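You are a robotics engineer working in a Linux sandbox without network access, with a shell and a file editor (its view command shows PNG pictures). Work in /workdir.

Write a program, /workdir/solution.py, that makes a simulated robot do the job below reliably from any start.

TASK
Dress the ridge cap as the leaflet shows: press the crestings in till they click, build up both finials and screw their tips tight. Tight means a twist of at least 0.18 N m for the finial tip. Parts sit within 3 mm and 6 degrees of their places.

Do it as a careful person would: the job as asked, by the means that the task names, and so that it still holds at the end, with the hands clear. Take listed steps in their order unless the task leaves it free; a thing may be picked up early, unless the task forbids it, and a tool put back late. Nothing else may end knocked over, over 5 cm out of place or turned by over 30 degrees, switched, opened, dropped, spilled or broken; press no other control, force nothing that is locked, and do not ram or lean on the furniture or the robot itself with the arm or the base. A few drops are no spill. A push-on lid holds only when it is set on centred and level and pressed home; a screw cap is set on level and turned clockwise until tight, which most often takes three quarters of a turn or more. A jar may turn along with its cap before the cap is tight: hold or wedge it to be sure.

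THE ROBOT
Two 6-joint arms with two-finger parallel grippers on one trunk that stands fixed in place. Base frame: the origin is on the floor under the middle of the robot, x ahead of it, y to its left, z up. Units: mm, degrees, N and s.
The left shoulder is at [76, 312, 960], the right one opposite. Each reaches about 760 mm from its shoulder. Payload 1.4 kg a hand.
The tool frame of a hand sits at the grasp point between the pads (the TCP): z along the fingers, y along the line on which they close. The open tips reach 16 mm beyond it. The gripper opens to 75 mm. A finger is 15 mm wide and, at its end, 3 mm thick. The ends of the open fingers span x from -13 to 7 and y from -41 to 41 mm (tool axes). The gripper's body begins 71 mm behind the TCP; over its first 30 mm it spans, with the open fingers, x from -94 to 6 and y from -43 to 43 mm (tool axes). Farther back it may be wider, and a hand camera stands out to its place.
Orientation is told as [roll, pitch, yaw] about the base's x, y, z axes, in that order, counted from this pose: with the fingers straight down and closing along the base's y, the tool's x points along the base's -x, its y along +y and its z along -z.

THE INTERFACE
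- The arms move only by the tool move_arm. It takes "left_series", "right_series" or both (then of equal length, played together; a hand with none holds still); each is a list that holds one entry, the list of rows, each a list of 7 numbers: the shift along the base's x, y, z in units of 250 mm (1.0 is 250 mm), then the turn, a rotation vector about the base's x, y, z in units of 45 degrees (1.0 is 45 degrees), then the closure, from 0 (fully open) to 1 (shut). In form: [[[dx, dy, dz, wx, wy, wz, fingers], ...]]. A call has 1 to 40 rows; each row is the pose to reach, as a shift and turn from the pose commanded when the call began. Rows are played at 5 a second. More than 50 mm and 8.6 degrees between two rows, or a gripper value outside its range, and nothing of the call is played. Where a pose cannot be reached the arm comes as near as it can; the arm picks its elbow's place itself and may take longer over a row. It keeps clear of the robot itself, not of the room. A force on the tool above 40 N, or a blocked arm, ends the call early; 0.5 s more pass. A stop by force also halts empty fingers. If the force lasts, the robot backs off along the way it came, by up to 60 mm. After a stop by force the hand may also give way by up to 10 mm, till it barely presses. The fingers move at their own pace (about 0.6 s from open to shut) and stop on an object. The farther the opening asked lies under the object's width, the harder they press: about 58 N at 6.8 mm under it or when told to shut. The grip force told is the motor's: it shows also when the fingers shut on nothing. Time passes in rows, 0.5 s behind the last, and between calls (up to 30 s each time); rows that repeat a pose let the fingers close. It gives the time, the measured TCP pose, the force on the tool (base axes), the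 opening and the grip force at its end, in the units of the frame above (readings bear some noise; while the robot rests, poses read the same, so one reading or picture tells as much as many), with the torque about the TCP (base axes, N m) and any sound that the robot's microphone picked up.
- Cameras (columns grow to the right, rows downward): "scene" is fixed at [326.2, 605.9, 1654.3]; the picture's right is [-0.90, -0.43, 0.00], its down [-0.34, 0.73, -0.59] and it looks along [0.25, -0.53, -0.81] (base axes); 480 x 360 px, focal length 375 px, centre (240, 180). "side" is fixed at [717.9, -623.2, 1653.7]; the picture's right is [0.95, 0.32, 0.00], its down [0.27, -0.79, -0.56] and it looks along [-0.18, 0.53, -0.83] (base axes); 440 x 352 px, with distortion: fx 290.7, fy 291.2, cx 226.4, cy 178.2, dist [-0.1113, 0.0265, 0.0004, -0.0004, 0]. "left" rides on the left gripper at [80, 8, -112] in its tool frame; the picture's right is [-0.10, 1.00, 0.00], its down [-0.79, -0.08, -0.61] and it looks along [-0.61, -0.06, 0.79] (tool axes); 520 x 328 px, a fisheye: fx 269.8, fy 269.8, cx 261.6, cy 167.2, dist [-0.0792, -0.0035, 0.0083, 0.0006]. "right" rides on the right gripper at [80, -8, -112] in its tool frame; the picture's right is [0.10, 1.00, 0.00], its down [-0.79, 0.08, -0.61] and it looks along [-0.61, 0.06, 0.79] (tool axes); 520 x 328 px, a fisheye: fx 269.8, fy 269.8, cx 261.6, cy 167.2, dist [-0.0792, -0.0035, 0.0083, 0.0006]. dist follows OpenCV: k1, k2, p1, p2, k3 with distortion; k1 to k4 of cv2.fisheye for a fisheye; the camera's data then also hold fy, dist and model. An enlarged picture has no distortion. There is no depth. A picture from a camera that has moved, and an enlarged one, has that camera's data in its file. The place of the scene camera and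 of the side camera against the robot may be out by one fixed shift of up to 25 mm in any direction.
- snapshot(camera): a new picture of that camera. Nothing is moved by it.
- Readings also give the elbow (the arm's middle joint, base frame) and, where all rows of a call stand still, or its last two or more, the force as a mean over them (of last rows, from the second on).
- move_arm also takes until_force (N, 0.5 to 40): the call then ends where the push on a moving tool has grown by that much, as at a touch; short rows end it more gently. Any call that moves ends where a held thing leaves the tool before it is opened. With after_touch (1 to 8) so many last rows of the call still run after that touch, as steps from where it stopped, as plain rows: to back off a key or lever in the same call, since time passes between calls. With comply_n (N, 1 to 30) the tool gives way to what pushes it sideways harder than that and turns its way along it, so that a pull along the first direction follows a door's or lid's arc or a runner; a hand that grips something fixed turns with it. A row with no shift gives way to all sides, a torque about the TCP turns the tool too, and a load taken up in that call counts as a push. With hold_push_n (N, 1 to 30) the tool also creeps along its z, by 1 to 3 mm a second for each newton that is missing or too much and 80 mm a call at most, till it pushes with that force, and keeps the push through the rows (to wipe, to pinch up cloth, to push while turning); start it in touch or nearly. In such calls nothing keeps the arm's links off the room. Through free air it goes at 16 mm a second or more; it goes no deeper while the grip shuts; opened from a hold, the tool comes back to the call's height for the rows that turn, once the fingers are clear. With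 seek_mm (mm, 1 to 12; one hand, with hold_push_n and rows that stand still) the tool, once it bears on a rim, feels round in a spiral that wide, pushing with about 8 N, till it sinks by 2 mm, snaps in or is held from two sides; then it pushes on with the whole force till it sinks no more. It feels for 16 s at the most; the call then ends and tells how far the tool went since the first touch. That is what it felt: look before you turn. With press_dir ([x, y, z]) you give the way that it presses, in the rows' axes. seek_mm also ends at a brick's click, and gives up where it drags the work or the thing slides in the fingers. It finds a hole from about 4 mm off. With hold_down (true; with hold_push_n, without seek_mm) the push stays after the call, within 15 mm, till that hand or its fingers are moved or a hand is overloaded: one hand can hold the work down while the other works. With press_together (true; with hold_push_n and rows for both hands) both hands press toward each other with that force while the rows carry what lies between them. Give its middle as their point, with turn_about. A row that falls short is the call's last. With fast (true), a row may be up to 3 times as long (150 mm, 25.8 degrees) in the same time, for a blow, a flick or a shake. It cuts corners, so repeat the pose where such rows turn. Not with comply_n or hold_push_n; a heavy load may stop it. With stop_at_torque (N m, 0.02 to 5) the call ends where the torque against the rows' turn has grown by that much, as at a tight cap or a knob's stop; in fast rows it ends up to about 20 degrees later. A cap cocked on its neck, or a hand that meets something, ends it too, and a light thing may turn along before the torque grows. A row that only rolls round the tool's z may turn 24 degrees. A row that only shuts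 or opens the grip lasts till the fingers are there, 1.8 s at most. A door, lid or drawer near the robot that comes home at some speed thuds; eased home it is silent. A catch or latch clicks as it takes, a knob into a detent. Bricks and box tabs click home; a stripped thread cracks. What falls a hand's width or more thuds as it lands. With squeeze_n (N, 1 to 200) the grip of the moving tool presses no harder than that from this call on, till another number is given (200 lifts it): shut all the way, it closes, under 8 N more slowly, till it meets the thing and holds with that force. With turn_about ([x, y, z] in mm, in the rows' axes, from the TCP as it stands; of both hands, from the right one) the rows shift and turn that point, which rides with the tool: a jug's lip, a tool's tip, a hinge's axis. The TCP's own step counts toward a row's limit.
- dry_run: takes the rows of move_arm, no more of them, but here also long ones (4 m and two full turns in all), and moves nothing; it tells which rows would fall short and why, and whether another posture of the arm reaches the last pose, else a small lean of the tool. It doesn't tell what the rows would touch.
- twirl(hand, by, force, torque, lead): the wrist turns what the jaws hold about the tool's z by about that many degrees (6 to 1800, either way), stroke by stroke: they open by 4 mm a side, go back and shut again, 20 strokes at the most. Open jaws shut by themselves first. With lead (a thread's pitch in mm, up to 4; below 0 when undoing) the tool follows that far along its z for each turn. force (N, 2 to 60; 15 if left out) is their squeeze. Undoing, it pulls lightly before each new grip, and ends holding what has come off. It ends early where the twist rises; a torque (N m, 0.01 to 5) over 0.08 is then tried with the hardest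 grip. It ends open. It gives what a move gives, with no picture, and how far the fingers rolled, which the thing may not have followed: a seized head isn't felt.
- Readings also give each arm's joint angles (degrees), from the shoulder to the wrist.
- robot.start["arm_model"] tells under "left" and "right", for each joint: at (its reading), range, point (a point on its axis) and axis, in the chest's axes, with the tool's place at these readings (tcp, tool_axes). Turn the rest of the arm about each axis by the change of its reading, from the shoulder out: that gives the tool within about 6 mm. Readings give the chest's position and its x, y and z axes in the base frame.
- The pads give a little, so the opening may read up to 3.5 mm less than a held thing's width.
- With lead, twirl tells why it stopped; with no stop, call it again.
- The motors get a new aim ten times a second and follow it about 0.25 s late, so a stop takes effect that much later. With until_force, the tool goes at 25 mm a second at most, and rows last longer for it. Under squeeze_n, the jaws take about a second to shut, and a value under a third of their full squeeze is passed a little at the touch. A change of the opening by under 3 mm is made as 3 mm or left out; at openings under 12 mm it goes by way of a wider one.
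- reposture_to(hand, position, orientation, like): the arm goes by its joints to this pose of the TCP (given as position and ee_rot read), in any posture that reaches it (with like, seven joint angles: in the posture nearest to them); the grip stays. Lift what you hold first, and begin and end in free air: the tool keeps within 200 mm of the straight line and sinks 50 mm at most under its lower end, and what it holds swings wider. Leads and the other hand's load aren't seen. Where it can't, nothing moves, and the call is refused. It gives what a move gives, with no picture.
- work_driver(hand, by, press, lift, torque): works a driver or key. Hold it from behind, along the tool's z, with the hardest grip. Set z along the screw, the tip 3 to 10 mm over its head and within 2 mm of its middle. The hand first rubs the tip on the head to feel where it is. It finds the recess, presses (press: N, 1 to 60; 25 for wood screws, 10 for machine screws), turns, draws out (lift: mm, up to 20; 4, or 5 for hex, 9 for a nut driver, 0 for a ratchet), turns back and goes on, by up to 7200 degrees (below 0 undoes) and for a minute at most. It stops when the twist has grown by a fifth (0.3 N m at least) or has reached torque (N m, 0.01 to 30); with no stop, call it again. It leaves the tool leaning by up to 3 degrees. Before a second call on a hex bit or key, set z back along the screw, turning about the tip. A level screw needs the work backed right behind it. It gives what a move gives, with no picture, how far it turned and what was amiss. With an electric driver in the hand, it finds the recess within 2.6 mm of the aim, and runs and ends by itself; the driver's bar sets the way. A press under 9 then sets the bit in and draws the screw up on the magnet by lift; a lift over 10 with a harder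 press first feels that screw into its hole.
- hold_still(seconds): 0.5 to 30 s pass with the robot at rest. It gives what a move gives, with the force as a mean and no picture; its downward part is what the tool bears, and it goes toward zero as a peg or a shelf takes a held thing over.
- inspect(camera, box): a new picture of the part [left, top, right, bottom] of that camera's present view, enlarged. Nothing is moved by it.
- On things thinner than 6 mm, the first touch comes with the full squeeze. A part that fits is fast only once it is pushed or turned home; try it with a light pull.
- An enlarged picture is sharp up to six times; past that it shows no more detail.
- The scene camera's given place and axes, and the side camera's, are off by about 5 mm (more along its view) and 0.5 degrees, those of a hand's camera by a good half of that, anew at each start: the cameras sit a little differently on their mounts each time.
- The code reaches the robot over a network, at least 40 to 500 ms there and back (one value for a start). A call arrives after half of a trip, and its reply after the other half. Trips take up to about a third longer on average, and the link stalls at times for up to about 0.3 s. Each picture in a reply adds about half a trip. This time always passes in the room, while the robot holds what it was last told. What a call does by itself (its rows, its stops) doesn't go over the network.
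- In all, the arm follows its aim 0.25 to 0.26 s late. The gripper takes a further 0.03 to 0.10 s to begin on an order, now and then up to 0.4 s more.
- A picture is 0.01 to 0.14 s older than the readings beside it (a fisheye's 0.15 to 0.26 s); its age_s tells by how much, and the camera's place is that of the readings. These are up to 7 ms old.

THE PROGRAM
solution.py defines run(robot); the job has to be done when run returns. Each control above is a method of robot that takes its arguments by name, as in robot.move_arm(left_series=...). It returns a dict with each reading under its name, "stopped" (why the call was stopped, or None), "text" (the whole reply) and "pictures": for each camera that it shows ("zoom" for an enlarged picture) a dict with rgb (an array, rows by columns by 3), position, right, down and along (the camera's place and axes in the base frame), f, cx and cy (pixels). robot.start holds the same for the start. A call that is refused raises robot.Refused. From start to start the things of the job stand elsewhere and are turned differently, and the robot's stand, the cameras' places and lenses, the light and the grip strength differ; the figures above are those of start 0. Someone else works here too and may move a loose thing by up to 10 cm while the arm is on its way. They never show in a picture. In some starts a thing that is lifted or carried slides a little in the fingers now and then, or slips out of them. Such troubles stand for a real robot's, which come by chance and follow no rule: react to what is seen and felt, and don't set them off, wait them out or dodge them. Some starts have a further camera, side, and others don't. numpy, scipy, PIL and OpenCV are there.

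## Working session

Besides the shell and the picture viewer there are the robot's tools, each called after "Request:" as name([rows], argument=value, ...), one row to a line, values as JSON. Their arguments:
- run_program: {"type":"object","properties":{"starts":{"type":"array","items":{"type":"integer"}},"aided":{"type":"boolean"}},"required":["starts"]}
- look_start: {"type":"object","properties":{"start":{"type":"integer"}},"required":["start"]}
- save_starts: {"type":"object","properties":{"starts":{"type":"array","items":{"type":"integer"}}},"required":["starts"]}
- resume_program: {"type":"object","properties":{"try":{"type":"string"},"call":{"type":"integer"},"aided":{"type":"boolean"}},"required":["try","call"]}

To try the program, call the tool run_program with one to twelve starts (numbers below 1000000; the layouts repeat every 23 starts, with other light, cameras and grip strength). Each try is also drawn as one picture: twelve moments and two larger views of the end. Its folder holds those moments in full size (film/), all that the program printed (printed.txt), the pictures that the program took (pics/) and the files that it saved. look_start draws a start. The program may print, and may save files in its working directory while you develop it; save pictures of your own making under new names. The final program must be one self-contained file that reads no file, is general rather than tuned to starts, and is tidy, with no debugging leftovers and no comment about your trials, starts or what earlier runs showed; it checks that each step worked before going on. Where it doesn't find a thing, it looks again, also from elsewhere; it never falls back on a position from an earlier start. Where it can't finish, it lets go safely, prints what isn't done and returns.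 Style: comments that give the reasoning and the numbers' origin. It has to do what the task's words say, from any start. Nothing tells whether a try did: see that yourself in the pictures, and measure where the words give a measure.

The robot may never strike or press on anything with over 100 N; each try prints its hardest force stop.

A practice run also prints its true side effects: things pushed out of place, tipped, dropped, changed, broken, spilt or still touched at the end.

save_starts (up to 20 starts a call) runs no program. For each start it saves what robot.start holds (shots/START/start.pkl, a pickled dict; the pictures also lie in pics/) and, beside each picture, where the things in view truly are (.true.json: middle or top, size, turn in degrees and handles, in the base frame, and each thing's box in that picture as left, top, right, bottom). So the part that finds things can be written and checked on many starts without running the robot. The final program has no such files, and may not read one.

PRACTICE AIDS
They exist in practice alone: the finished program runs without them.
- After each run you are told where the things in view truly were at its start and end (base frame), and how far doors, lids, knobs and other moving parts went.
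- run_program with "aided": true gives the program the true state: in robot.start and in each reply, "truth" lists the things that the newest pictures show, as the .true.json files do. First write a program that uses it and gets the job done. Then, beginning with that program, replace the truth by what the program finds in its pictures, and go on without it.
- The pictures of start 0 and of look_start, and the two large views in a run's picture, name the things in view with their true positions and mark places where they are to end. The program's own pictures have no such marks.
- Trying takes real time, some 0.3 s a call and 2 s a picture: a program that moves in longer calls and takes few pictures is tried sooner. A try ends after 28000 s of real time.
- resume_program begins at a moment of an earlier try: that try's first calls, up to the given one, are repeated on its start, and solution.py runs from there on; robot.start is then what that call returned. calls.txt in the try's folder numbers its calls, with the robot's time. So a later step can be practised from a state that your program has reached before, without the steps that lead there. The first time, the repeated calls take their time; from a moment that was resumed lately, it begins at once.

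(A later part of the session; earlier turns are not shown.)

```bash
cd /workdir; wc -l src/*.py; cat build.sh; cat src/00_head.py src/10_geometry.py
```

```text
    9 src/00_head.py
  173 src/10_geometry.py
  113 src/20_shapes.py
  137 src/30_pictures.py
   77 src/40_belief.py
  273 src/50_arm.py
  197 src/60_eyes.py
   79 src/65_room.py
  284 src/70_survey.py
  170 src/75_plans.py
  354 src/80_skills.py
   13 src/90_job.py
 1879 total
#!/bin/sh
# usage: build.sh [dev files...]
cd /workdir
if [ $# -gt 0 ]; then (echo "import os; os.environ['OMP_NUM_THREADS']=os.environ['OPENBLAS_NUM_THREADS']='1'"; cat src/*.py tools/hooks.py "$@") > solution.py; else cat src/*.py > solution.py; fi
python3 -m py_compile solution.py
"""Dresses the ridge cap as its leaflet shows."""

from collections import namedtuple
from itertools import combinations, product, takewhile

import cv2
import numpy as np
from scipy.spatial import ConvexHull
from scipy.spatial.transform import Rotation

# ---------------------------------------------------------------- geometry

UP = np.array([0.0, 0.0, 1.0])


def unit(v):
    v = np.asarray(v, float)
    return v / (np.linalg.norm(v, axis=-1, keepdims=True) + 1e-12)


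def turn(degrees):
    """The rotation matrix of a rotation vector given in degrees."""
    return cv2.Rodrigues(np.radians(np.asarray(degrees, float)))[0]


def turn_of(R):
    """The rotation vector, in degrees, of a rotation matrix."""
    return Rotation.from_matrix(R[:3, :3]).as_rotvec(degrees=True)


def pose(place=(0, 0, 0), R=np.eye(3)):
    T = np.eye(4)
    T[:3, :3], T[:3, 3] = R, place
    return T


def inverse(T):
    return pose(-T[:3, :3].T @ T[:3, 3], T[:3, :3].T)


def apply(T, points):
    return np.asarray(points, float) @ T[:3, :3].T + T[:3, 3]


def standing(x, y, z, yaw=0.0):
    return pose((x, y, z), turn((0, 0, yaw)))


def raised(T, height):
    return pose((0, 0, height)) @ T


def nudge(six):
    """A small motion (three shifts in mm, three turns in degrees) as a pose."""
    return pose(six[:3], turn(six[3:]))


def twist_rates(T):
    """Turns a small motion of the frame T into one about the origin, in the outer axes."""
    R = T[:3, :3]
    return np.block([[R, np.radians(np.cross(T[:3, 3], R.T)).T], [np.zeros((3, 3)), R]])


def between(A, B, share):
    """The pose that lies that share of the straight way from A to B."""
    return pose(A[:3, 3] + share * (B[:3, 3] - A[:3, 3]),
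                turn(share * turn_of(B @ inverse(A))) @ A[:3, :3])


def wrap(angle, period=360.0):
    return (angle + period / 2) % period - period / 2


def heading(v):
    return np.degrees(np.arctan2(v[1], v[0]))


def upright(T):
    return standing(*T[:3, 3], heading(T[:3, 0]))


def angle_between(a, b):
    return np.degrees(np.arccos(np.clip(unit(a) @ unit(b), -1, 1)))


def hand_axes(lean, bearing):
    """Tool axes with the fingers leaning out from straight down toward a bearing."""
    return turn((0, 0, bearing)) @ turn((0, -lean, 0)) @ np.diag([-1.0, 1.0, -1.0])


# A piece is a closed mesh: (corners, triangles).

def loft(rings):
    """Joins rings of equally many corners, counter-clockwise and from the bottom up."""
    rings = np.array(rings, float)
    m, n = rings.shape[:2]
    this = np.arange(m * n).reshape(m, n)
    next_ = np.roll(this, -1, 1)
    triangles = [np.stack([this[:-1], next_[:-1], next_[1:]], -1).reshape(-1, 3),
                 np.stack([this[:-1], next_[1:], this[1:]], -1).reshape(-1, 3),
                 np.c_[np.full(n, m * n), next_[0], this[0]],
                 np.c_[np.full(n, m * n + 1), this[-1], next_[-1]]]
    corners = np.vstack([rings.reshape(-1, 3), rings[0].mean(0), rings[-1].mean(0)])
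    return corners, np.vstack(triangles)


def lathe(profile, sides=32):
    """A turned piece from its (radius, height) profile."""
    a = np.arange(sides) * 2 * np.pi / sides
    return loft([np.c_[r * np.cos(a), r * np.sin(a), np.full(sides, z)] for r, z in profile])


def plate(outline, thickness):
    """A flat piece in the x-z plane from its counter-clockwise outline."""
    return loft([[(x, y, z) for x, z in outline] for y in (thickness / 2, -thickness / 2)])


def block(*levels):
    """A piece from rectangles (x from, x to, y from, y to, z), from the bottom up."""
    return loft([[(x0, y0, z), (x1, y0, z), (x1, y1, z), (x0, y1, z)]
                 for x0, x1, y0, y1, z in levels])


def band(left, right, thickness):
    """A flat strip in the x-z plane between its left and its right border."""
    half = thickness / 2
    return loft([[(a, -half, b), (c, -half, d), (c, half, d), (a, half, b)]
                 for (a, b), (c, d) in zip(left, right)])


def hoop(x, z, inner, outer, thickness, sides=24):
    """A flat ring in the x-z plane."""
    half = thickness / 2
    corners, triangles = lathe([(inner, -half), (outer, -half), (outer, half), (inner, half),
                                (inner, -half)], sides)
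    corners = corners[:4 * sides]
    return (np.c_[corners[:, 0] + x, -corners[:, 2], corners[:, 1] + z],
            triangles[:-2 * sides] % (4 * sides))


def moved(piece, T):
    return apply(T, piece[0]), piece[1]


class Shape:
    """Pieces joined into one mesh that knows its edges.

    tone, for all pieces or for each, is 1 for one that is mostly brighter than what lies behind
    it, -1 for a dark one and 0 for a grey one.
    """

    def __init__(self, pieces, tone=1):
        first = np.cumsum([0] + [len(corners) for corners, _ in pieces])
        self.corners = np.vstack([corners for corners, _ in pieces])
        self.triangles = np.vstack([tri + k for (_, tri), k in zip(pieces, first)])
        t = self.corners[self.triangles]
        self.normals = unit(np.cross(t[:, 1] - t[:, 0], t[:, 2] - t[:, 0]))
        sides = np.stack([self.triangles, np.roll(self.triangles, -1, 1)], -1).reshape(-1, 2)
        sides = np.sort(sides, 1)
        order = np.lexsort(sides.T)
        self.edges = sides[order[::2]]
        self.faces_at = (order // 3).reshape(-1, 2)
        self.tone = np.repeat(np.broadcast_to(tone, len(pieces)), np.diff(first))[self.edges[:, 0]]
        # Flatter folds than this give no step in the shading that could be measured.
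        self.creased = self.normals[self.faces_at].prod(1).sum(1) < np.cos(np.radians(28))
        self.middle = (self.corners.min(0) + self.corners.max(0)) / 2
        self.radius = np.linalg.norm(self.corners - self.middle, axis=1).max()

    def cloud(self, spacing=4.0):
        """Points all over the surface, about that far apart."""
        points = []
        for a, b, c in self.corners[self.triangles]:
            n = 1 + int(max(np.linalg.norm([a - b, b - c, c - a], axis=1)) / spacing)
            i, j = np.tril_indices(n + 1)
            points.append(a + np.outer(i, b - a) / n + np.outer(j, c - b) / n)
        points = np.vstack(points)
        return points[np.unique(points // spacing, axis=0, return_index=True)[1]]

    def facing(self, T):
        """Which triangles face a camera in whose frame the shape stands at T."""
        to_eye = inverse(T)[:3, 3] - self.corners[self.triangles[:, 0]]
        return (to_eye * self.normals).sum(1) > 0
```

```bash
cd /workdir; cat src/80_skills.py
```

```text
# ---------------------------------------------------------------- handling a part

STROKES = 45         # about twice as many as the thread's 5.6 turns take
AWKWARD = 3.5        # a plan that costs more than this is worth making room for


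class Fitter(Bench):
    """Takes the parts and fits them."""

    # ------------------------------------------------------------ taking and setting down

    def sight(self, plan, proof):
        """Makes sure, by that share of its outline, that the part is where the plan has it."""
        part, planned = plan.part, plan.part.at()
        if self.look(plan.arm, part.spot()).proof[part] < proof:
            self.forget(part)
            raise Trouble(f"the {part.kind} isn't where it was")
        change = inverse(planned) @ part.at()
        if np.linalg.norm(change[:3, 3]) > 15 or np.linalg.norm(turn_of(change)) > 15:
            raise Trouble(f"the {part.kind} has moved")

    def take(self, plan, proof, grip=None):
        """Grips a part and lifts it."""
        arm, part, grip = plan.arm, plan.part, GRIPS[grip or plan.part.kind]

        def stance(rise=0):
            return raised(upright(part.at()) @ plan.take, rise)

        # The fingertips stay 15 mm over the part till it has been seen to be still there.
        self.travel(arm, stance(HEIGHT[part.kind] - grip.height + 24), grip.width + grip.spare)
        self.belief.loosen(part.slot, part.doubts(2, 0.5, 0.3, 2))
        self.sight(plan, proof)
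        arm.go(stance(6), step=8)
        for rise in (5, 0, 0, 0):
            self.sight(plan, proof)
            if arm.settle(stance(rise), PAD, (1.5, 1.5, 1.0, 1.5, 1.5, 1.5)) < 1.7 and rise == 0:
                break
        else:
            raise Trouble(f"the hand doesn't come to rest at the {part.kind}")
        if part.kind in CRESTINGS:
            self.emptied.append(inverse(self.ridge.at()) @ part.at())
        arm.grip(0)
        # The jaws centre the part and square it up. A round or two-faced one counts as turned the
        # way in which it will be set down.
        off = inverse(arm.tool()) @ stance()
        off = nudge(np.r_[off[:3, 3], turn_of(off)] * (1, 0, 1, 0, 1, 0))
        part.put(off @ inverse(plan.put), 0.3, 0.3, 0.5, 0.5, holder=arm)
        part.may_slide(1.2, 1)
        arm.held, arm.gripped, arm.sounds = part, grip.width, ""
        self.check_grip(arm)
        arm.go(raised(arm.tool(), 45), step=8, free=False, push=0.5 * UP)
        self.check_grip(arm)
        self.look(arm, part.spot(15))

    def let_go(self, arm):
        part, grip = arm.held, GRIPS[arm.held.kind]
        arm.rest()
        arm.grip(grip.width + (LETTING_GO if part.kind in CRESTINGS else grip.spare))
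        arm.held = None

    def back_off(self, arm):
        T = arm.tool()
        arm.go(pose(-35 * T[:3, 2]) @ T, pose(-60 * T[:3, 2] + 10 * UP) @ T, step=8)

    def set_down(self, arm):
        """Stands the finial's part that is in the hand on a free spot, handy for this arm's rod."""
        part = arm.held
        goal = min((self.ridge.at() @ place_of(part.kind, end) for end in (1, -1)),
                   key=lambda T: np.linalg.norm(T[:3, 3] - arm.points[0]))
        visited = [thing.at()[:3, 3] for thing in self.loose()] + 2 * [goal[:3, 3]]
        spot = cheapest(spots_for(arm, part.kind, inverse(part.at()), goal, visited, self.cloud()))
        if not spot:
            raise Trouble(f"there is no room for the {part.kind}")
        self.travel(arm, raised(spot[1], 20) @ inverse(part.at()))
        self.look(arm, part.spot(15))
        self.check_grip(arm)
        arm.go(spot[1] @ inverse(part.at()), step=4, free=False, push=-UP)
        x, y, _ = part.in_room()[:3, 3]
        yaw = heading(part.in_room()[:3, 0])
        self.let_go(arm)
        part.put(standing(x, y, TABLE, yaw), 3, 0.5, 0.2, 3)
        self.back_off(arm)
        self.look(arm, part.spot())

    # ------------------------------------------------------------ making room

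    def loose(self, *kinds):
        return [thing for thing in self.things if thing.loose and thing.kind in (kinds or FINIAL)]

    def nearest_first(self, T):
        return sorted(self.arms, key=lambda arm: np.linalg.norm(T[:3, 3] - arm.points[0]))

    def choose(self, parts, goal):
        """The best way to fill a place, by the nearest arm and with the first part if that is easy."""
        best = None
        for part, arm in product(parts, self.nearest_first(goal)):
            best = cheapest([*plans(arm, part, goal, self.cloud(part)), *filter(None, [best])])
            if best and best.cost < 1.5:
                break
        return best

    def most_in_the_way(self, plan, goal=None):
        tools = [plan.part.at() @ plan.take] + ([] if goal is None else [goal @ plan.put])
        return max((other for other in self.loose() if other is not plan.part), default=plan.part,
                   key=lambda other: sum(stance_cost(plan.arm, T, OPEN, 0, apply(other.at(), CLOUDS[other.kind]))
                                         for T in tools))

    def rake(self, take, hook, proof):
        """Draws a hood nearer that stands beyond the fingertips' reach."""
        arm, tip, hood = take.arm, take.part, hook.part

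        def stance(drawn, rise):
            tool = hood.at() @ between(hook.take, hook.put, drawn)
            return raised(tool @ inverse(take.put), rise) @ inverse(tip.at())

        self.take(take, proof, "knob")
        # From the level hand only the neck is in view, so the hood is first seen from a steeper one.
        start = stance(0, 45)
        self.travel(arm, drawn_in(arm, pose(start[:3, 3], hand_axes(42, heading(start[:3, 2])))))
        self.sight(hook, proof)
        self.travel(arm, stance(0, 30))
        for _ in range(2):
            self.look(arm, hood.spot())
            arm.settle(stance(0, 20), apply(tip.at(), (0, 0, 20)), (2, 2, 3, 3, 3, 3))
        for drawn, rise in ((0, -2), (1, 0), (0.8, 5), (0.8, 35)):
            arm.go(stance(drawn, rise), step=4, free=False)
        hood.put(pose((stance(0.8, 0) - stance(0, 0))[:3, 3]) @ hood.at(), 15, 0.5, 0.2, 10)
        self.look(arm, hood.spot())

    def pick_up(self, part, proof, depth=3):
        """Takes up the part, or a tip with which it has raked it nearer, or else a neighbour that
        is in the way of that. Returns the arm, if any of this can be done."""
        arm, bare = self.nearest_first(part.at())[0], self.cloud(*self.loose())
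        plan, tips = easiest_hold(arm, part, bare), self.loose("tip")
        if part.kind == "hood" and tips and not (plan and plan.cost < AWKWARD):
            tip = min(tips, key=lambda tip: np.linalg.norm(tip.at()[:3, 3] - arm.points[0]))
            if raking := easiest_raking(arm, part, tip, self.cloud(part, tip)):
                self.rake(*raking[1:], proof)
                return arm
            plan = (easiest_raking(arm, part, tip, bare) or [None])[-1]
        elif hold := easiest_hold(arm, part, self.cloud(part)):
            self.take(hold, proof)
            return arm
        return plan and depth and self.pick_up(self.most_in_the_way(plan), proof, depth - 1)

    def make_way(self, part, goal, proof, itself):
        """Moves a neighbour that keeps the hand from a part or its goal, or else the part itself:
        nearer, or turned the better way."""
        bare = self.cloud(part, *self.loose())
        plan = not itself and cheapest(plans(self.nearest_first(goal)[0], part, goal, bare))
        if plan and plan.cost < AWKWARD:
            part = self.most_in_the_way(plan, goal)
        arm = part.kind in FINIAL and self.pick_up(part, proof)
        if arm:
            self.set_down(arm)
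        return bool(arm)

    def fetch(self, kind, end, proof):
        """Gets a part into a hand that can fit it, and returns that arm."""
        for moves in range(5):
            goal = self.ridge.at() @ place_of(kind, end)
            self.search(kind, self.nearest_first(goal))
            parts = sorted(self.loose(kind), key=lambda part: -end * (inverse(self.ridge.at()) @ part.at())[0, 3])
            if not parts:
                raise Trouble(f"no {kind} is to be seen")
            plan = self.choose(parts, goal)
            if plan and plan.cost < AWKWARD or moves == 4:
                break
            if not self.make_way(parts[0], goal, proof, itself=kind == "hood" and moves % 2 == 0):
                break
        if not plan:
            raise Trouble(f"the {kind} can't be reached")
        self.take(plan, proof)
        return plan.arm

    # ------------------------------------------------------------ fitting

    def over(self, arm, place, height):
        """The hand's pose with its part at that height over a place on the ridge."""
        return raised(self.ridge.at() @ place, height) @ inverse(arm.held.at())

    def off_place(self, thing, place):
        """How far a part is from a place on the ridge: along it, across it and upward."""
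        return (inverse(self.ridge.at()) @ thing.in_room() - place)[:3, 3]

    def height(self, arm, place):
        self.check_grip(arm)
        return self.off_place(arm.held, place)[2]

    def line_up(self, arm, place, height, tolerance, half=35):
        """Looks and corrects till a picture shows the part's lower end over its place."""
        part = arm.held
        lower_end = (0, 0, part.shape.corners[:, 2].min())
        for _ in range(8):
            self.check_grip(arm)
            self.look(arm, (apply(part.in_room(), lower_end), half))
            goal, point = self.over(arm, place, height), apply(part.at(), lower_end)
            if np.abs(arm.off_by(goal, point, tolerance)[0]).max() < 1:
                return
            arm.settle(goal, point, 0.8 * np.array(tolerance), tries=4)

    def enter(self, arm, place):
        """Brings the tenon into its slot, or the bore onto its rod."""
        part, entry = arm.held, entry_of(arm.held.kind)
        self.travel(arm, self.over(arm, place, entry + 18))
        self.check_grip(arm)
        self.look(arm, part.spot(20))
        for _ in range(5):
            arm.go(self.over(arm, place, entry + 7), step=5)
            self.line_up(arm, place, entry + 6, (1.1, 1.1, 3.5, 1.5, 1.5, 1.5))
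            arm.go(self.over(arm, place, entry - 10), step=3, free=False)
            # The arm is so soft that the least rubbing stops it, so it may need a light push.
            for force in (1.5, 3) if part.kind in CRESTINGS else (1, 2):
                if self.height(arm, place) > entry - 7:
                    arm.follow([arm.joints_for(self.over(arm, place, entry - 10))[0]], free=False, push=-force * UP)
            if self.height(arm, place) < entry - 6:
                return
        raise Trouble(f"the {part.kind} won't go in")

    def press(self, arm, place):
        """Presses a cresting straight down, harder each time, till it clicks.

        The aims that make a straight push lie 10 mm ahead of the hand for each newton, so it takes
        long rows to build it up. A push along a plain line would go sideways and tip the ridge.
        """
        def clicked():
            return "snap" in arm.sounds or "click" in arm.sounds

        if not clicked():
            arm.follow(arm.line([self.over(arm, place, 2)], 3), free=False, push=-3 * UP)
        seated = arm.q
        for force in (22, 28, 34, 39, 39):
            if not clicked():
                self.check_grip(arm)
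                aims = [seated + arm.yield_under(-f * UP, seated) for f in (6, 6, force, force, 0, 0)]
                arm.send(aims, [1] * len(aims), fast=True)
        if not clicked():
            raise Trouble(f"the {arm.held.kind} doesn't click")

    def lower(self, arm, place):
        """Slides a part down its rod till it rests."""
        if arm.held.kind == "hood":
            # Its flat end passes the ridge's end with 1 mm to spare, so it has to be square to it.
            above = RIDGE_TOP - PLATE_TOP + 8
            arm.go(self.over(arm, place, above), step=8, free=False)
            self.line_up(arm, place, above, (2, 2, 5, 1, 1, 0.7), 70)
        arm.go(self.over(arm, place, 0), step=8, free=False)
        if self.height(arm, place) > 2:
            arm.follow([arm.joints_for(self.over(arm, place, 0))[0]], free=False, push=-1.5 * UP)
        if self.height(arm, place) > 12:
            raise Trouble(f"the {arm.held.kind} sticks on its rod")

    def screw(self, arm, tip, place):
        """Turns a tip down its thread, stroke by stroke, till it is tight."""
        width = GRIPS["tip"].width + GRIPS["tip"].spare
        stroke = longest_stroke(arm, upright(tip.at()), self.cloud(tip))

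        def poses(hands):
            return [upright(tip.at()) @ hand for hand in hands]

        def nearest():
            return int(np.argmin([np.linalg.norm(turn_of(T @ inverse(arm.tool()))) for T in poses(stroke)]))

        def measure():
            self.belief.loosen(tip.slot, [0, 0, 1, 0, 0, 0])
            self.look(arm, (apply(tip.at(), (0, 0, 5)), 30))
            return self.off_place(tip, place)[2]

        for count in range(STROKES):
            arm.go(*poses(stroke[nearest()::-1]), step=50)
            if count % 3 == 0:
                measure()
            arm.settle(poses(stroke)[0], PAD, (2, 2, 1.5, 2, 2, 3), tries=3)
            arm.grip(0)
            if not arm.holding():
                arm.grip(width)
                self.forget(tip)
                raise Trouble("the tip isn't on its rod")
            tight = (not arm.go(*poses(stroke[1:]), step=50, free=False, stop_at_torque=0.2)
                     and self.tighten(arm, poses(stroke[nearest():])))
            tip.guess = raised(tip.guess, -PITCH * 8 * nearest() / 360)
            if tight:
                arm.rest()
            arm.grip(width)
            if tight and measure() < 1.5:
                return
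        raise Trouble("the tip doesn't get tight")

    def tighten(self, arm, arc):
        """Goes on along the arc in small steps, and tells whether the tip got tight.

        The joints' friction adds up to 0.11 N m to the reading, so 0.32 leaves more than the 0.18 asked.
        """
        firm = 0
        for A, B in zip(arc, arc[1:]):
            for share in (0.5, 1):
                arm.go(between(A, B, share), step=50, free=False)
                firm += arm.twist > 0.32
                if firm == 3 or arm.twist > 0.48:
                    return True
        return False

    def fitted(self, kind, end):
        return next((thing for thing in self.things
                     if thing.kind == kind and thing.fitted_to and thing.guess[0, 3] * end > 0), None)

    def fit(self, kind, end, proof):
        place = place_of(kind, end)
        arm, part = self.nearest_first(self.ridge.at() @ place)[0], self.fitted(kind, end)
        if not part:
            arm = next((arm for arm in self.arms if arm.held), None) or self.fetch(kind, end, proof)
            part = arm.held
            self.enter(arm, place)
            if kind in CRESTINGS:
                self.press(arm, place)
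            else:
                self.lower(arm, place)
            self.let_go(arm)
            part.put(raised(place, THREAD * (kind == "tip")), 0.4, 2 if kind == "tip" else 0.5, 0.3, 0.5,
                     fitted_to=self.ridge)
        if kind == "tip":
            self.screw(arm, part, place)
        self.back_off(arm)
        self.look(arm, part.spot(20))
        self.park(arm)

    def recover(self, kind, end):
        """Brings the hands up clear. A part that has left its hand has to be found anew, and one
        that can't be fitted as it is held is set down."""
        place = place_of(kind, end)
        for arm in self.arms:
            # What it has learnt of its friction while it was held up by something is worthless.
            arm.lead, arm.droop, part = FRICTION_LEAD, np.zeros(6), arm.held
            if part and not arm.holding():
                arm.grip(GRIPS[part.kind].width + GRIPS[part.kind].spare)
                arm.held = None
                self.forget(part)
            elif part and np.linalg.norm(self.off_place(part, place)[:2]) < 10:
                arm.go(self.over(arm, place, entry_of(kind) + 18), step=8, free=False, push=UP)
            if arm.held and part.kind in FINIAL and (part.kind != kind or strain(arm, self.over(arm, place, 0)) > AWKWARD):
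                self.set_down(arm)

    def fill(self, kind, end):
        for attempt in range(6):
            try:
                if attempt:
                    self.recover(kind, end)
                # A part that is found again where it seemed to be gone is just hard to make out.
                return self.fit(kind, end, proof=0.25 if attempt else 0.45)
            except Trouble as trouble:
                if attempt == 5:
                    raise
                print(f"Trying again: {trouble}.")
```

```bash
cd /workdir; cat src/70_survey.py src/90_job.py
```

```text
# ---------------------------------------------------------------- finding the things

# Places of the tool (x, y to the arm's side, z, lean, bearing to the arm's side) from which its
# camera overlooks its half of the table. All are well above the rods and the leaflet.
LOOKOUTS = [(470, 150, 1010, 22, 0), (385, 160, 1000, 15, 0), (385, 400, 1000, 15, 0),
            (530, 400, 1000, 27, 0), (500, 300, 1010, 25, -25), (480, 500, 1000, 25, 30)]
PARKED = (330, 480, 1020, 30, 25)
SURE = 0.55          # this share of an outline on edges proves a thing; wrong shapes reach 0.4


def beside(arm, x, y, z, lean, bearing):
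    return pose((x, arm.side * y, z), hand_axes(lean, arm.side * bearing))


class Trouble(Exception):
    """A step can't be done as things stand."""


class Bench:
    """The arms, and the things on the table as far as they have been found."""

    def __init__(self, robot):
        self.belief = Belief()
        self.arms = [Arm(robot, name, self.belief) for name in ("left", "right")]
        self.arms[0].other, self.arms[1].other = self.arms[::-1]
        self.ridge = Thing(self.belief)
        self.spare = [Thing(self.belief) for _ in range(2 * len(HEIGHT) + 1)]
        self.things, self.emptied = [], []

    def cloud(self, *left_out):
        """Points on all that the hands have to keep clear of."""
        racks = [self.ridge.at() @ T for T in self.emptied]
        racks += [thing.at() for thing in self.things if thing.loose and thing.kind in CRESTINGS]
        return np.vstack([apply(self.ridge.at(), CLOUDS["cleats"])] + [apply(T, CLOUDS["rack"]) for T in racks]
                         + [apply(thing.at(), CLOUDS[thing.kind]) for thing in self.things
                            if not thing.holder and thing not in left_out])

    def travel(self, arm, goal, width=None):
        """Each leg of the route has to be seen done before the next, or the soft arm cuts corners."""
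        for T in route(arm, goal, self.cloud()):
            for attempt in range(7):
                if np.linalg.norm((arm.tool() - T)[:3, 3]) < (15 if attempt else 0 if T is goal else 1):
                    break
                if attempt == 6:
                    raise Trouble(f"the {arm.name} arm is held up")
                arm.go(T, width=width)
                if arm.held:
                    self.check_grip(arm)

    def check_grip(self, arm):
        if not arm.holding():
            raise Trouble(f"the {arm.held.kind} isn't in the hand")

    def look(self, arm, *spots):
        """Fits the arm and the known things to a wide picture, and then to enlarged ones of the
        spots (a point of the room, and how many mm round it)."""
        look = Look(arm, self.things)
        for thing in self.things:
            if thing.holder is arm:
                thing.may_slide(0.7, 1)
            elif not thing.fitted_to:
                self.belief.loosen(thing.slot, thing.doubts(0.25, 0.05, 0.03, 0.1))
        # Nothing is taken for settled, or an early misfit would never be shaken off.
        self.belief.loosen(arm.offset, [0.05, 0.05, 0.05, 0.1, 0.1, 0.1])
        self.belief.loosen(arm.base, 0.3)
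        targets = [thing for thing in self.things if thing.holder is None]
        look.accept([look.wide], targets, look.search(look.wide, targets)[0])
        if arm.held:
            look.accept([look.wide], [arm.held], look.search(look.wide, [arm.held], boldness=2)[0])
            targets.append(arm.held)
        for thing in targets:
            if (thing.loose or thing.holder) and look.seen[thing] > 25 and look.proof[thing] < 0.45:
                self.seek_nearby(look, thing)
        if spots:
            look.accept([look.enlarge(*spot) for spot in spots], targets, self.belief.mean)
        for thing in targets:
            if thing.kind == "hood" and not thing.fitted_to and look.seen[thing] > 60 and look.quality[thing] < 0.72:
                self.seek_turned(look, look.views[-1], thing)
        return look

    def seek_turned(self, look, view, hood):
        """A hood's cone fits its picture however it is turned, so other turns are tried for its flat end."""
        before, results = self.belief.cov.copy(), []
        self.belief.loosen(hood.slot[5:], 20)
        for angle in range(-60, 61, 6):
            mean = self.belief.mean.copy()
            mean[hood.slot[5]] += angle
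            mean = look.refine([view], [hood], mean, (4, 3, 2))[0]
            results.append((look.quality[hood] + 0.07 * (angle == 0), angle, mean))
        _, angle, mean = max(results)
        if angle:
            look.accept([view], [hood], mean, (3, 2))
        else:
            self.belief.cov = before

    def seek_nearby(self, look, thing):
        """Follows a part that has slid in the fingers or been nudged on the table."""
        before = self.belief.mean.copy(), self.belief.cov.copy(), thing.guess
        if thing.holder:
            thing.may_slide(6, 10)
        else:
            thing.put(thing.at(), 10, 0.5, 0.2, 6)
        mean = look.refine([look.wide], [thing], look.search(look.wide, [thing])[0])[0]
        if look.quality[thing] > max(SURE, look.proof[thing] + 0.2):
            look.accept([look.wide], [thing], mean, (3, 2))
        else:
            self.belief.mean, self.belief.cov, thing.guess = before

    def calibrate(self, arm):
        """Finds from the open fingers how the camera sits on the hand."""
        look = Look(arm, [])
        mean = look.search(look.wide, [1, -1])[0]
        look.accept([look.wide], [1, -1], mean)
        for side in (1, -1):
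            look.enlarge(apply(arm.tool(), (0, side * arm.width / 2, -5)), 35)
        look.accept(look.views, [1, -1], self.belief.mean)
        return min(look.quality.values()) > 0.5

    def find_ridge(self, look):
        """Looks for a white bar of the ridge's size, and returns the belief's mean for the best fit
        of the ridge's outline to it."""
        white, _, free = look.masks()
        cell = 5
        grid = np.stack(np.meshgrid(np.arange(400, 950, cell), np.arange(-500, 500, cell), TABLE + 30), -1)[:, :, 0]
        at = look.wide.pixels(apply(inverse(look.camera()), grid)).astype(np.float32)
        plan = cv2.remap(((white - 0.4) * free).astype(np.float32), at[..., 0], at[..., 1], cv2.INTER_LINEAR)
        around = np.stack(np.meshgrid(*[np.arange(-40, 41) * cell] * 2, 0), -1)[:, :, 0]
        guesses = []
        for yaw in range(0, 180, 6):
            beyond = (np.abs(apply(standing(0, 0, 0, -yaw), around)[..., :2]) - (152, 48)).max(-1)
            inside, outside = beyond < 0, (beyond > 10) & (beyond < 35)
            match = cv2.filter2D(plan, -1, inside / inside.sum() - outside / outside.sum(),
                                 borderType=cv2.BORDER_CONSTANT)
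            guesses.append((match.max(), *grid.reshape(-1, 3)[match.argmax(), :2], yaw))
        ridge, results = self.ridge, []
        ridge.kind = "ridge"
        look.things = [ridge]
        for _, x, y, yaw in sorted(guesses)[-4:]:
            ridge.put(standing(x, y, TABLE, yaw), 20, 0.1, 0.05, 5)
            mean = look.refine([look.wide], [ridge], look.search(look.wide, [ridge], 20000)[0],
                               (10, 8, 6, 4, 3, 2))[0]
            results.append((look.quality[ridge], len(results), ridge.guess, mean))
        _, _, guess, mean = max(results)
        ridge.put(guess, 20, 0.1, 0.05, 5)
        return mean

    def take_bearings(self, arm):
        """Fits an arm that knows little of its errors to the ridge, with both rods enlarged."""
        look, ridge = Look(arm, self.things), self.ridge
        before = self.belief.mean
        if ridge in self.things:
            mean = look.search(look.wide, [thing for thing in self.things if not thing.holder], 20000)[0]
        else:
            mean = self.find_ridge(look)
        self.belief.mean = look.refine([look.wide], [ridge], mean)[0]
        for x in (-ROD_X, ROD_X):
            look.enlarge(apply(ridge.at(), (x, 0, 85)), 110)
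        mean = look.shake(look.views, ridge)
        look.refine(look.views, [ridge], mean, (2,))
        if look.quality[ridge] < SURE:
            self.belief.mean = before
            return False
        look.accept(look.views, [ridge], mean, (3, 2))
        self.things[:] = [ridge] + [thing for thing in self.things if thing is not ridge]
        return True

    def identify(self, look, pixel):
        """Tries every part's shape on an enlarged picture of a spot, and keeps one that fits."""
        view = look.enlarge(look.on_level(pixel, 25), 65)
        thing, trials = self.spare[-1], []
        look.things = self.things + [thing]

        def suppose(kind, yaw):
            thing.kind = kind
            foot = RACK_TOP if kind in CRESTINGS else 0
            R = turn((0, 0, yaw))
            x, y, _ = look.on_level(pixel, foot + 0.4 * HEIGHT[kind]) - R @ thing.shape.middle
            thing.put(pose((x, y, TABLE + foot), R), 9, 1, 0.2, 10)

        for kind in HEIGHT:
            for yaw in range(0, 360 if kind == "hood" else 180 if kind in CRESTINGS else 1, 30):
                suppose(kind, yaw)
                trials.append((look.search(view, [thing], 800, finest=4)[1], kind, yaw))
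        results = []
        for _, kind, yaw in sorted(trials)[-4:]:
            suppose(kind, yaw)
            mean = look.refine([view], [thing], look.search(view, [thing], finest=2)[0], (8, 6, 4, 3, 2))[0]
            results.append((look.quality[thing] * (look.seen[thing] > 40), kind, yaw, len(results), mean))
        quality, kind, yaw, _, mean = max(results)
        look.things = self.things
        # White on white, a part's inner edges may not show. Then it has to beat the other shapes clearly.
        if quality < np.clip(1.5 * max([0] + [result[0] for result in results if result[1] != kind]), 0.45, SURE):
            return None
        suppose(kind, yaw)
        self.things.append(self.spare.pop())
        look.accept([view], [thing], mean, (3, 2))
        if kind == "hood":
            self.seek_turned(look, view, thing)
        thing.credit = look.proof[thing]
        # One on the same spot was known before. There are two of a kind, so a third is a mistake.
        twins = [other for other in self.things if other.kind == kind]
        for other in twins[:-1]:
            if other.loose and np.linalg.norm((other.at() - thing.at())[:3, 3]) < 25:
                other.credit = 0
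        weakest = min((other for other in twins if other.loose), key=lambda other: other.credit)
        if len(twins) > 2 or weakest.credit == 0:
            self.forget(weakest)
        return thing

    def forget(self, thing):
        self.things.remove(thing)
        thing.holder = thing.fitted_to = None
        self.spare.append(thing)

    def discover(self, look):
        """Drops what the wide picture fails to show, and identifies its white and dark spots that
        nothing explains."""
        for thing in [thing for thing in self.things if thing.loose and look.seen[thing] > 25]:
            thing.credit = look.proof[thing]
            if thing.credit < 0.3:
                self.forget(thing)
        white, dark, free = look.masks()
        spots = ((white | dark) & free).astype(np.uint8)
        eye = look.camera()[:3, 3]
        # The leaflet is one large patch once its print is bridged.
        count, labels, stats, middles = cv2.connectedComponentsWithStats(
            cv2.morphologyEx(spots, cv2.MORPH_CLOSE, np.ones((3, 3))))
        scale = np.linalg.norm(look.on_level(middles[1:], 25) - eye, axis=1) / look.wide.focal[0]
        area = np.r_[0, stats[1:, cv2.CC_STAT_AREA] * scale ** 2]
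        spots &= ((area > 200) & (area < 12000))[labels]
        for _ in range(16):
            depth = cv2.distanceTransform(spots, cv2.DIST_L2, 3)
            if depth.max() < 2.5:
                break
            pixel = np.array(np.unravel_index(depth.argmax(), depth.shape)[::-1], float)
            scale = np.linalg.norm(look.on_level(pixel, 25) - eye) / look.wide.focal[0]
            patch = np.argwhere(spots & (labels == labels.flat[depth.argmax()]))[:, ::-1]
            for _ in range(3):
                near = patch[np.linalg.norm(patch - pixel, axis=1) * scale < 45]
                pixel = near.mean(0)
            if (len(near) * scale ** 2 > 200 and scale < 2.2 and not self.by_leaflet(look.on_level(pixel, 25))
                    and self.identify(look, pixel)):
                spots &= look.masks()[2]
                near = near[np.linalg.norm(near - pixel, axis=1) * scale < 10]
            spots[near[:, 1], near[:, 0]] = 0

    def by_leaflet(self, point):
        """Whether a point lies behind the ridge, where the leaflet stands and shows parts of its own."""
        ridge = self.ridge.at()
        along, across, _ = apply(inverse(ridge), point)
        return abs(along) < 240 and across * np.sign(ridge[0, 1]) > 60

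    def missing(self):
        return [kind for kind in HEIGHT if sum(thing.kind == kind for thing in self.things) < 2]

    def survey(self):
        """Each arm finds how its camera sits, and then where it stands among the things."""
        for arm in self.arms:
            calibrated = oriented = False
            for k, lookout in enumerate(LOOKOUTS):
                if k >= 4 and oriented:
                    break
                arm.go(beside(arm, *lookout), step=40, width=OPEN)
                calibrated = calibrated or self.calibrate(arm)
                oriented = oriented or self.take_bearings(arm)
                if oriented:
                    self.discover(self.look(arm))
            arm.go(beside(arm, *PARKED), step=40)
            if not oriented:
                raise Trouble("the ridge cap isn't to be seen")

    def search(self, kind, arms):
        """Goes from lookout to lookout till both parts of a kind are known."""
        for lookouts, arm in product((LOOKOUTS[:4], LOOKOUTS[4:]), arms):
            for lookout in lookouts:
                if kind in self.missing():
                    self.travel(arm, beside(arm, *lookout), OPEN)
                    self.discover(self.look(arm))
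            self.park(arm)

    def park(self, arm):
        if np.linalg.norm((arm.tool() - beside(arm, *PARKED))[:3, 3]) > 40:
            self.travel(arm, beside(arm, *PARKED))


def run(robot):
    fitter = Fitter(robot)
    to_do = list(product(CRESTINGS + FINIAL, (1, -1)))
    try:
        fitter.survey()
        while to_do:
            fitter.fill(*to_do[0])
            to_do.pop(0)
        print("The ridge cap is dressed and both tips are tight.")
    except Trouble as trouble:
        print(f"Stopped: {trouble}. Not fitted: {', '.join(kind for kind, _ in to_do)}.")
```

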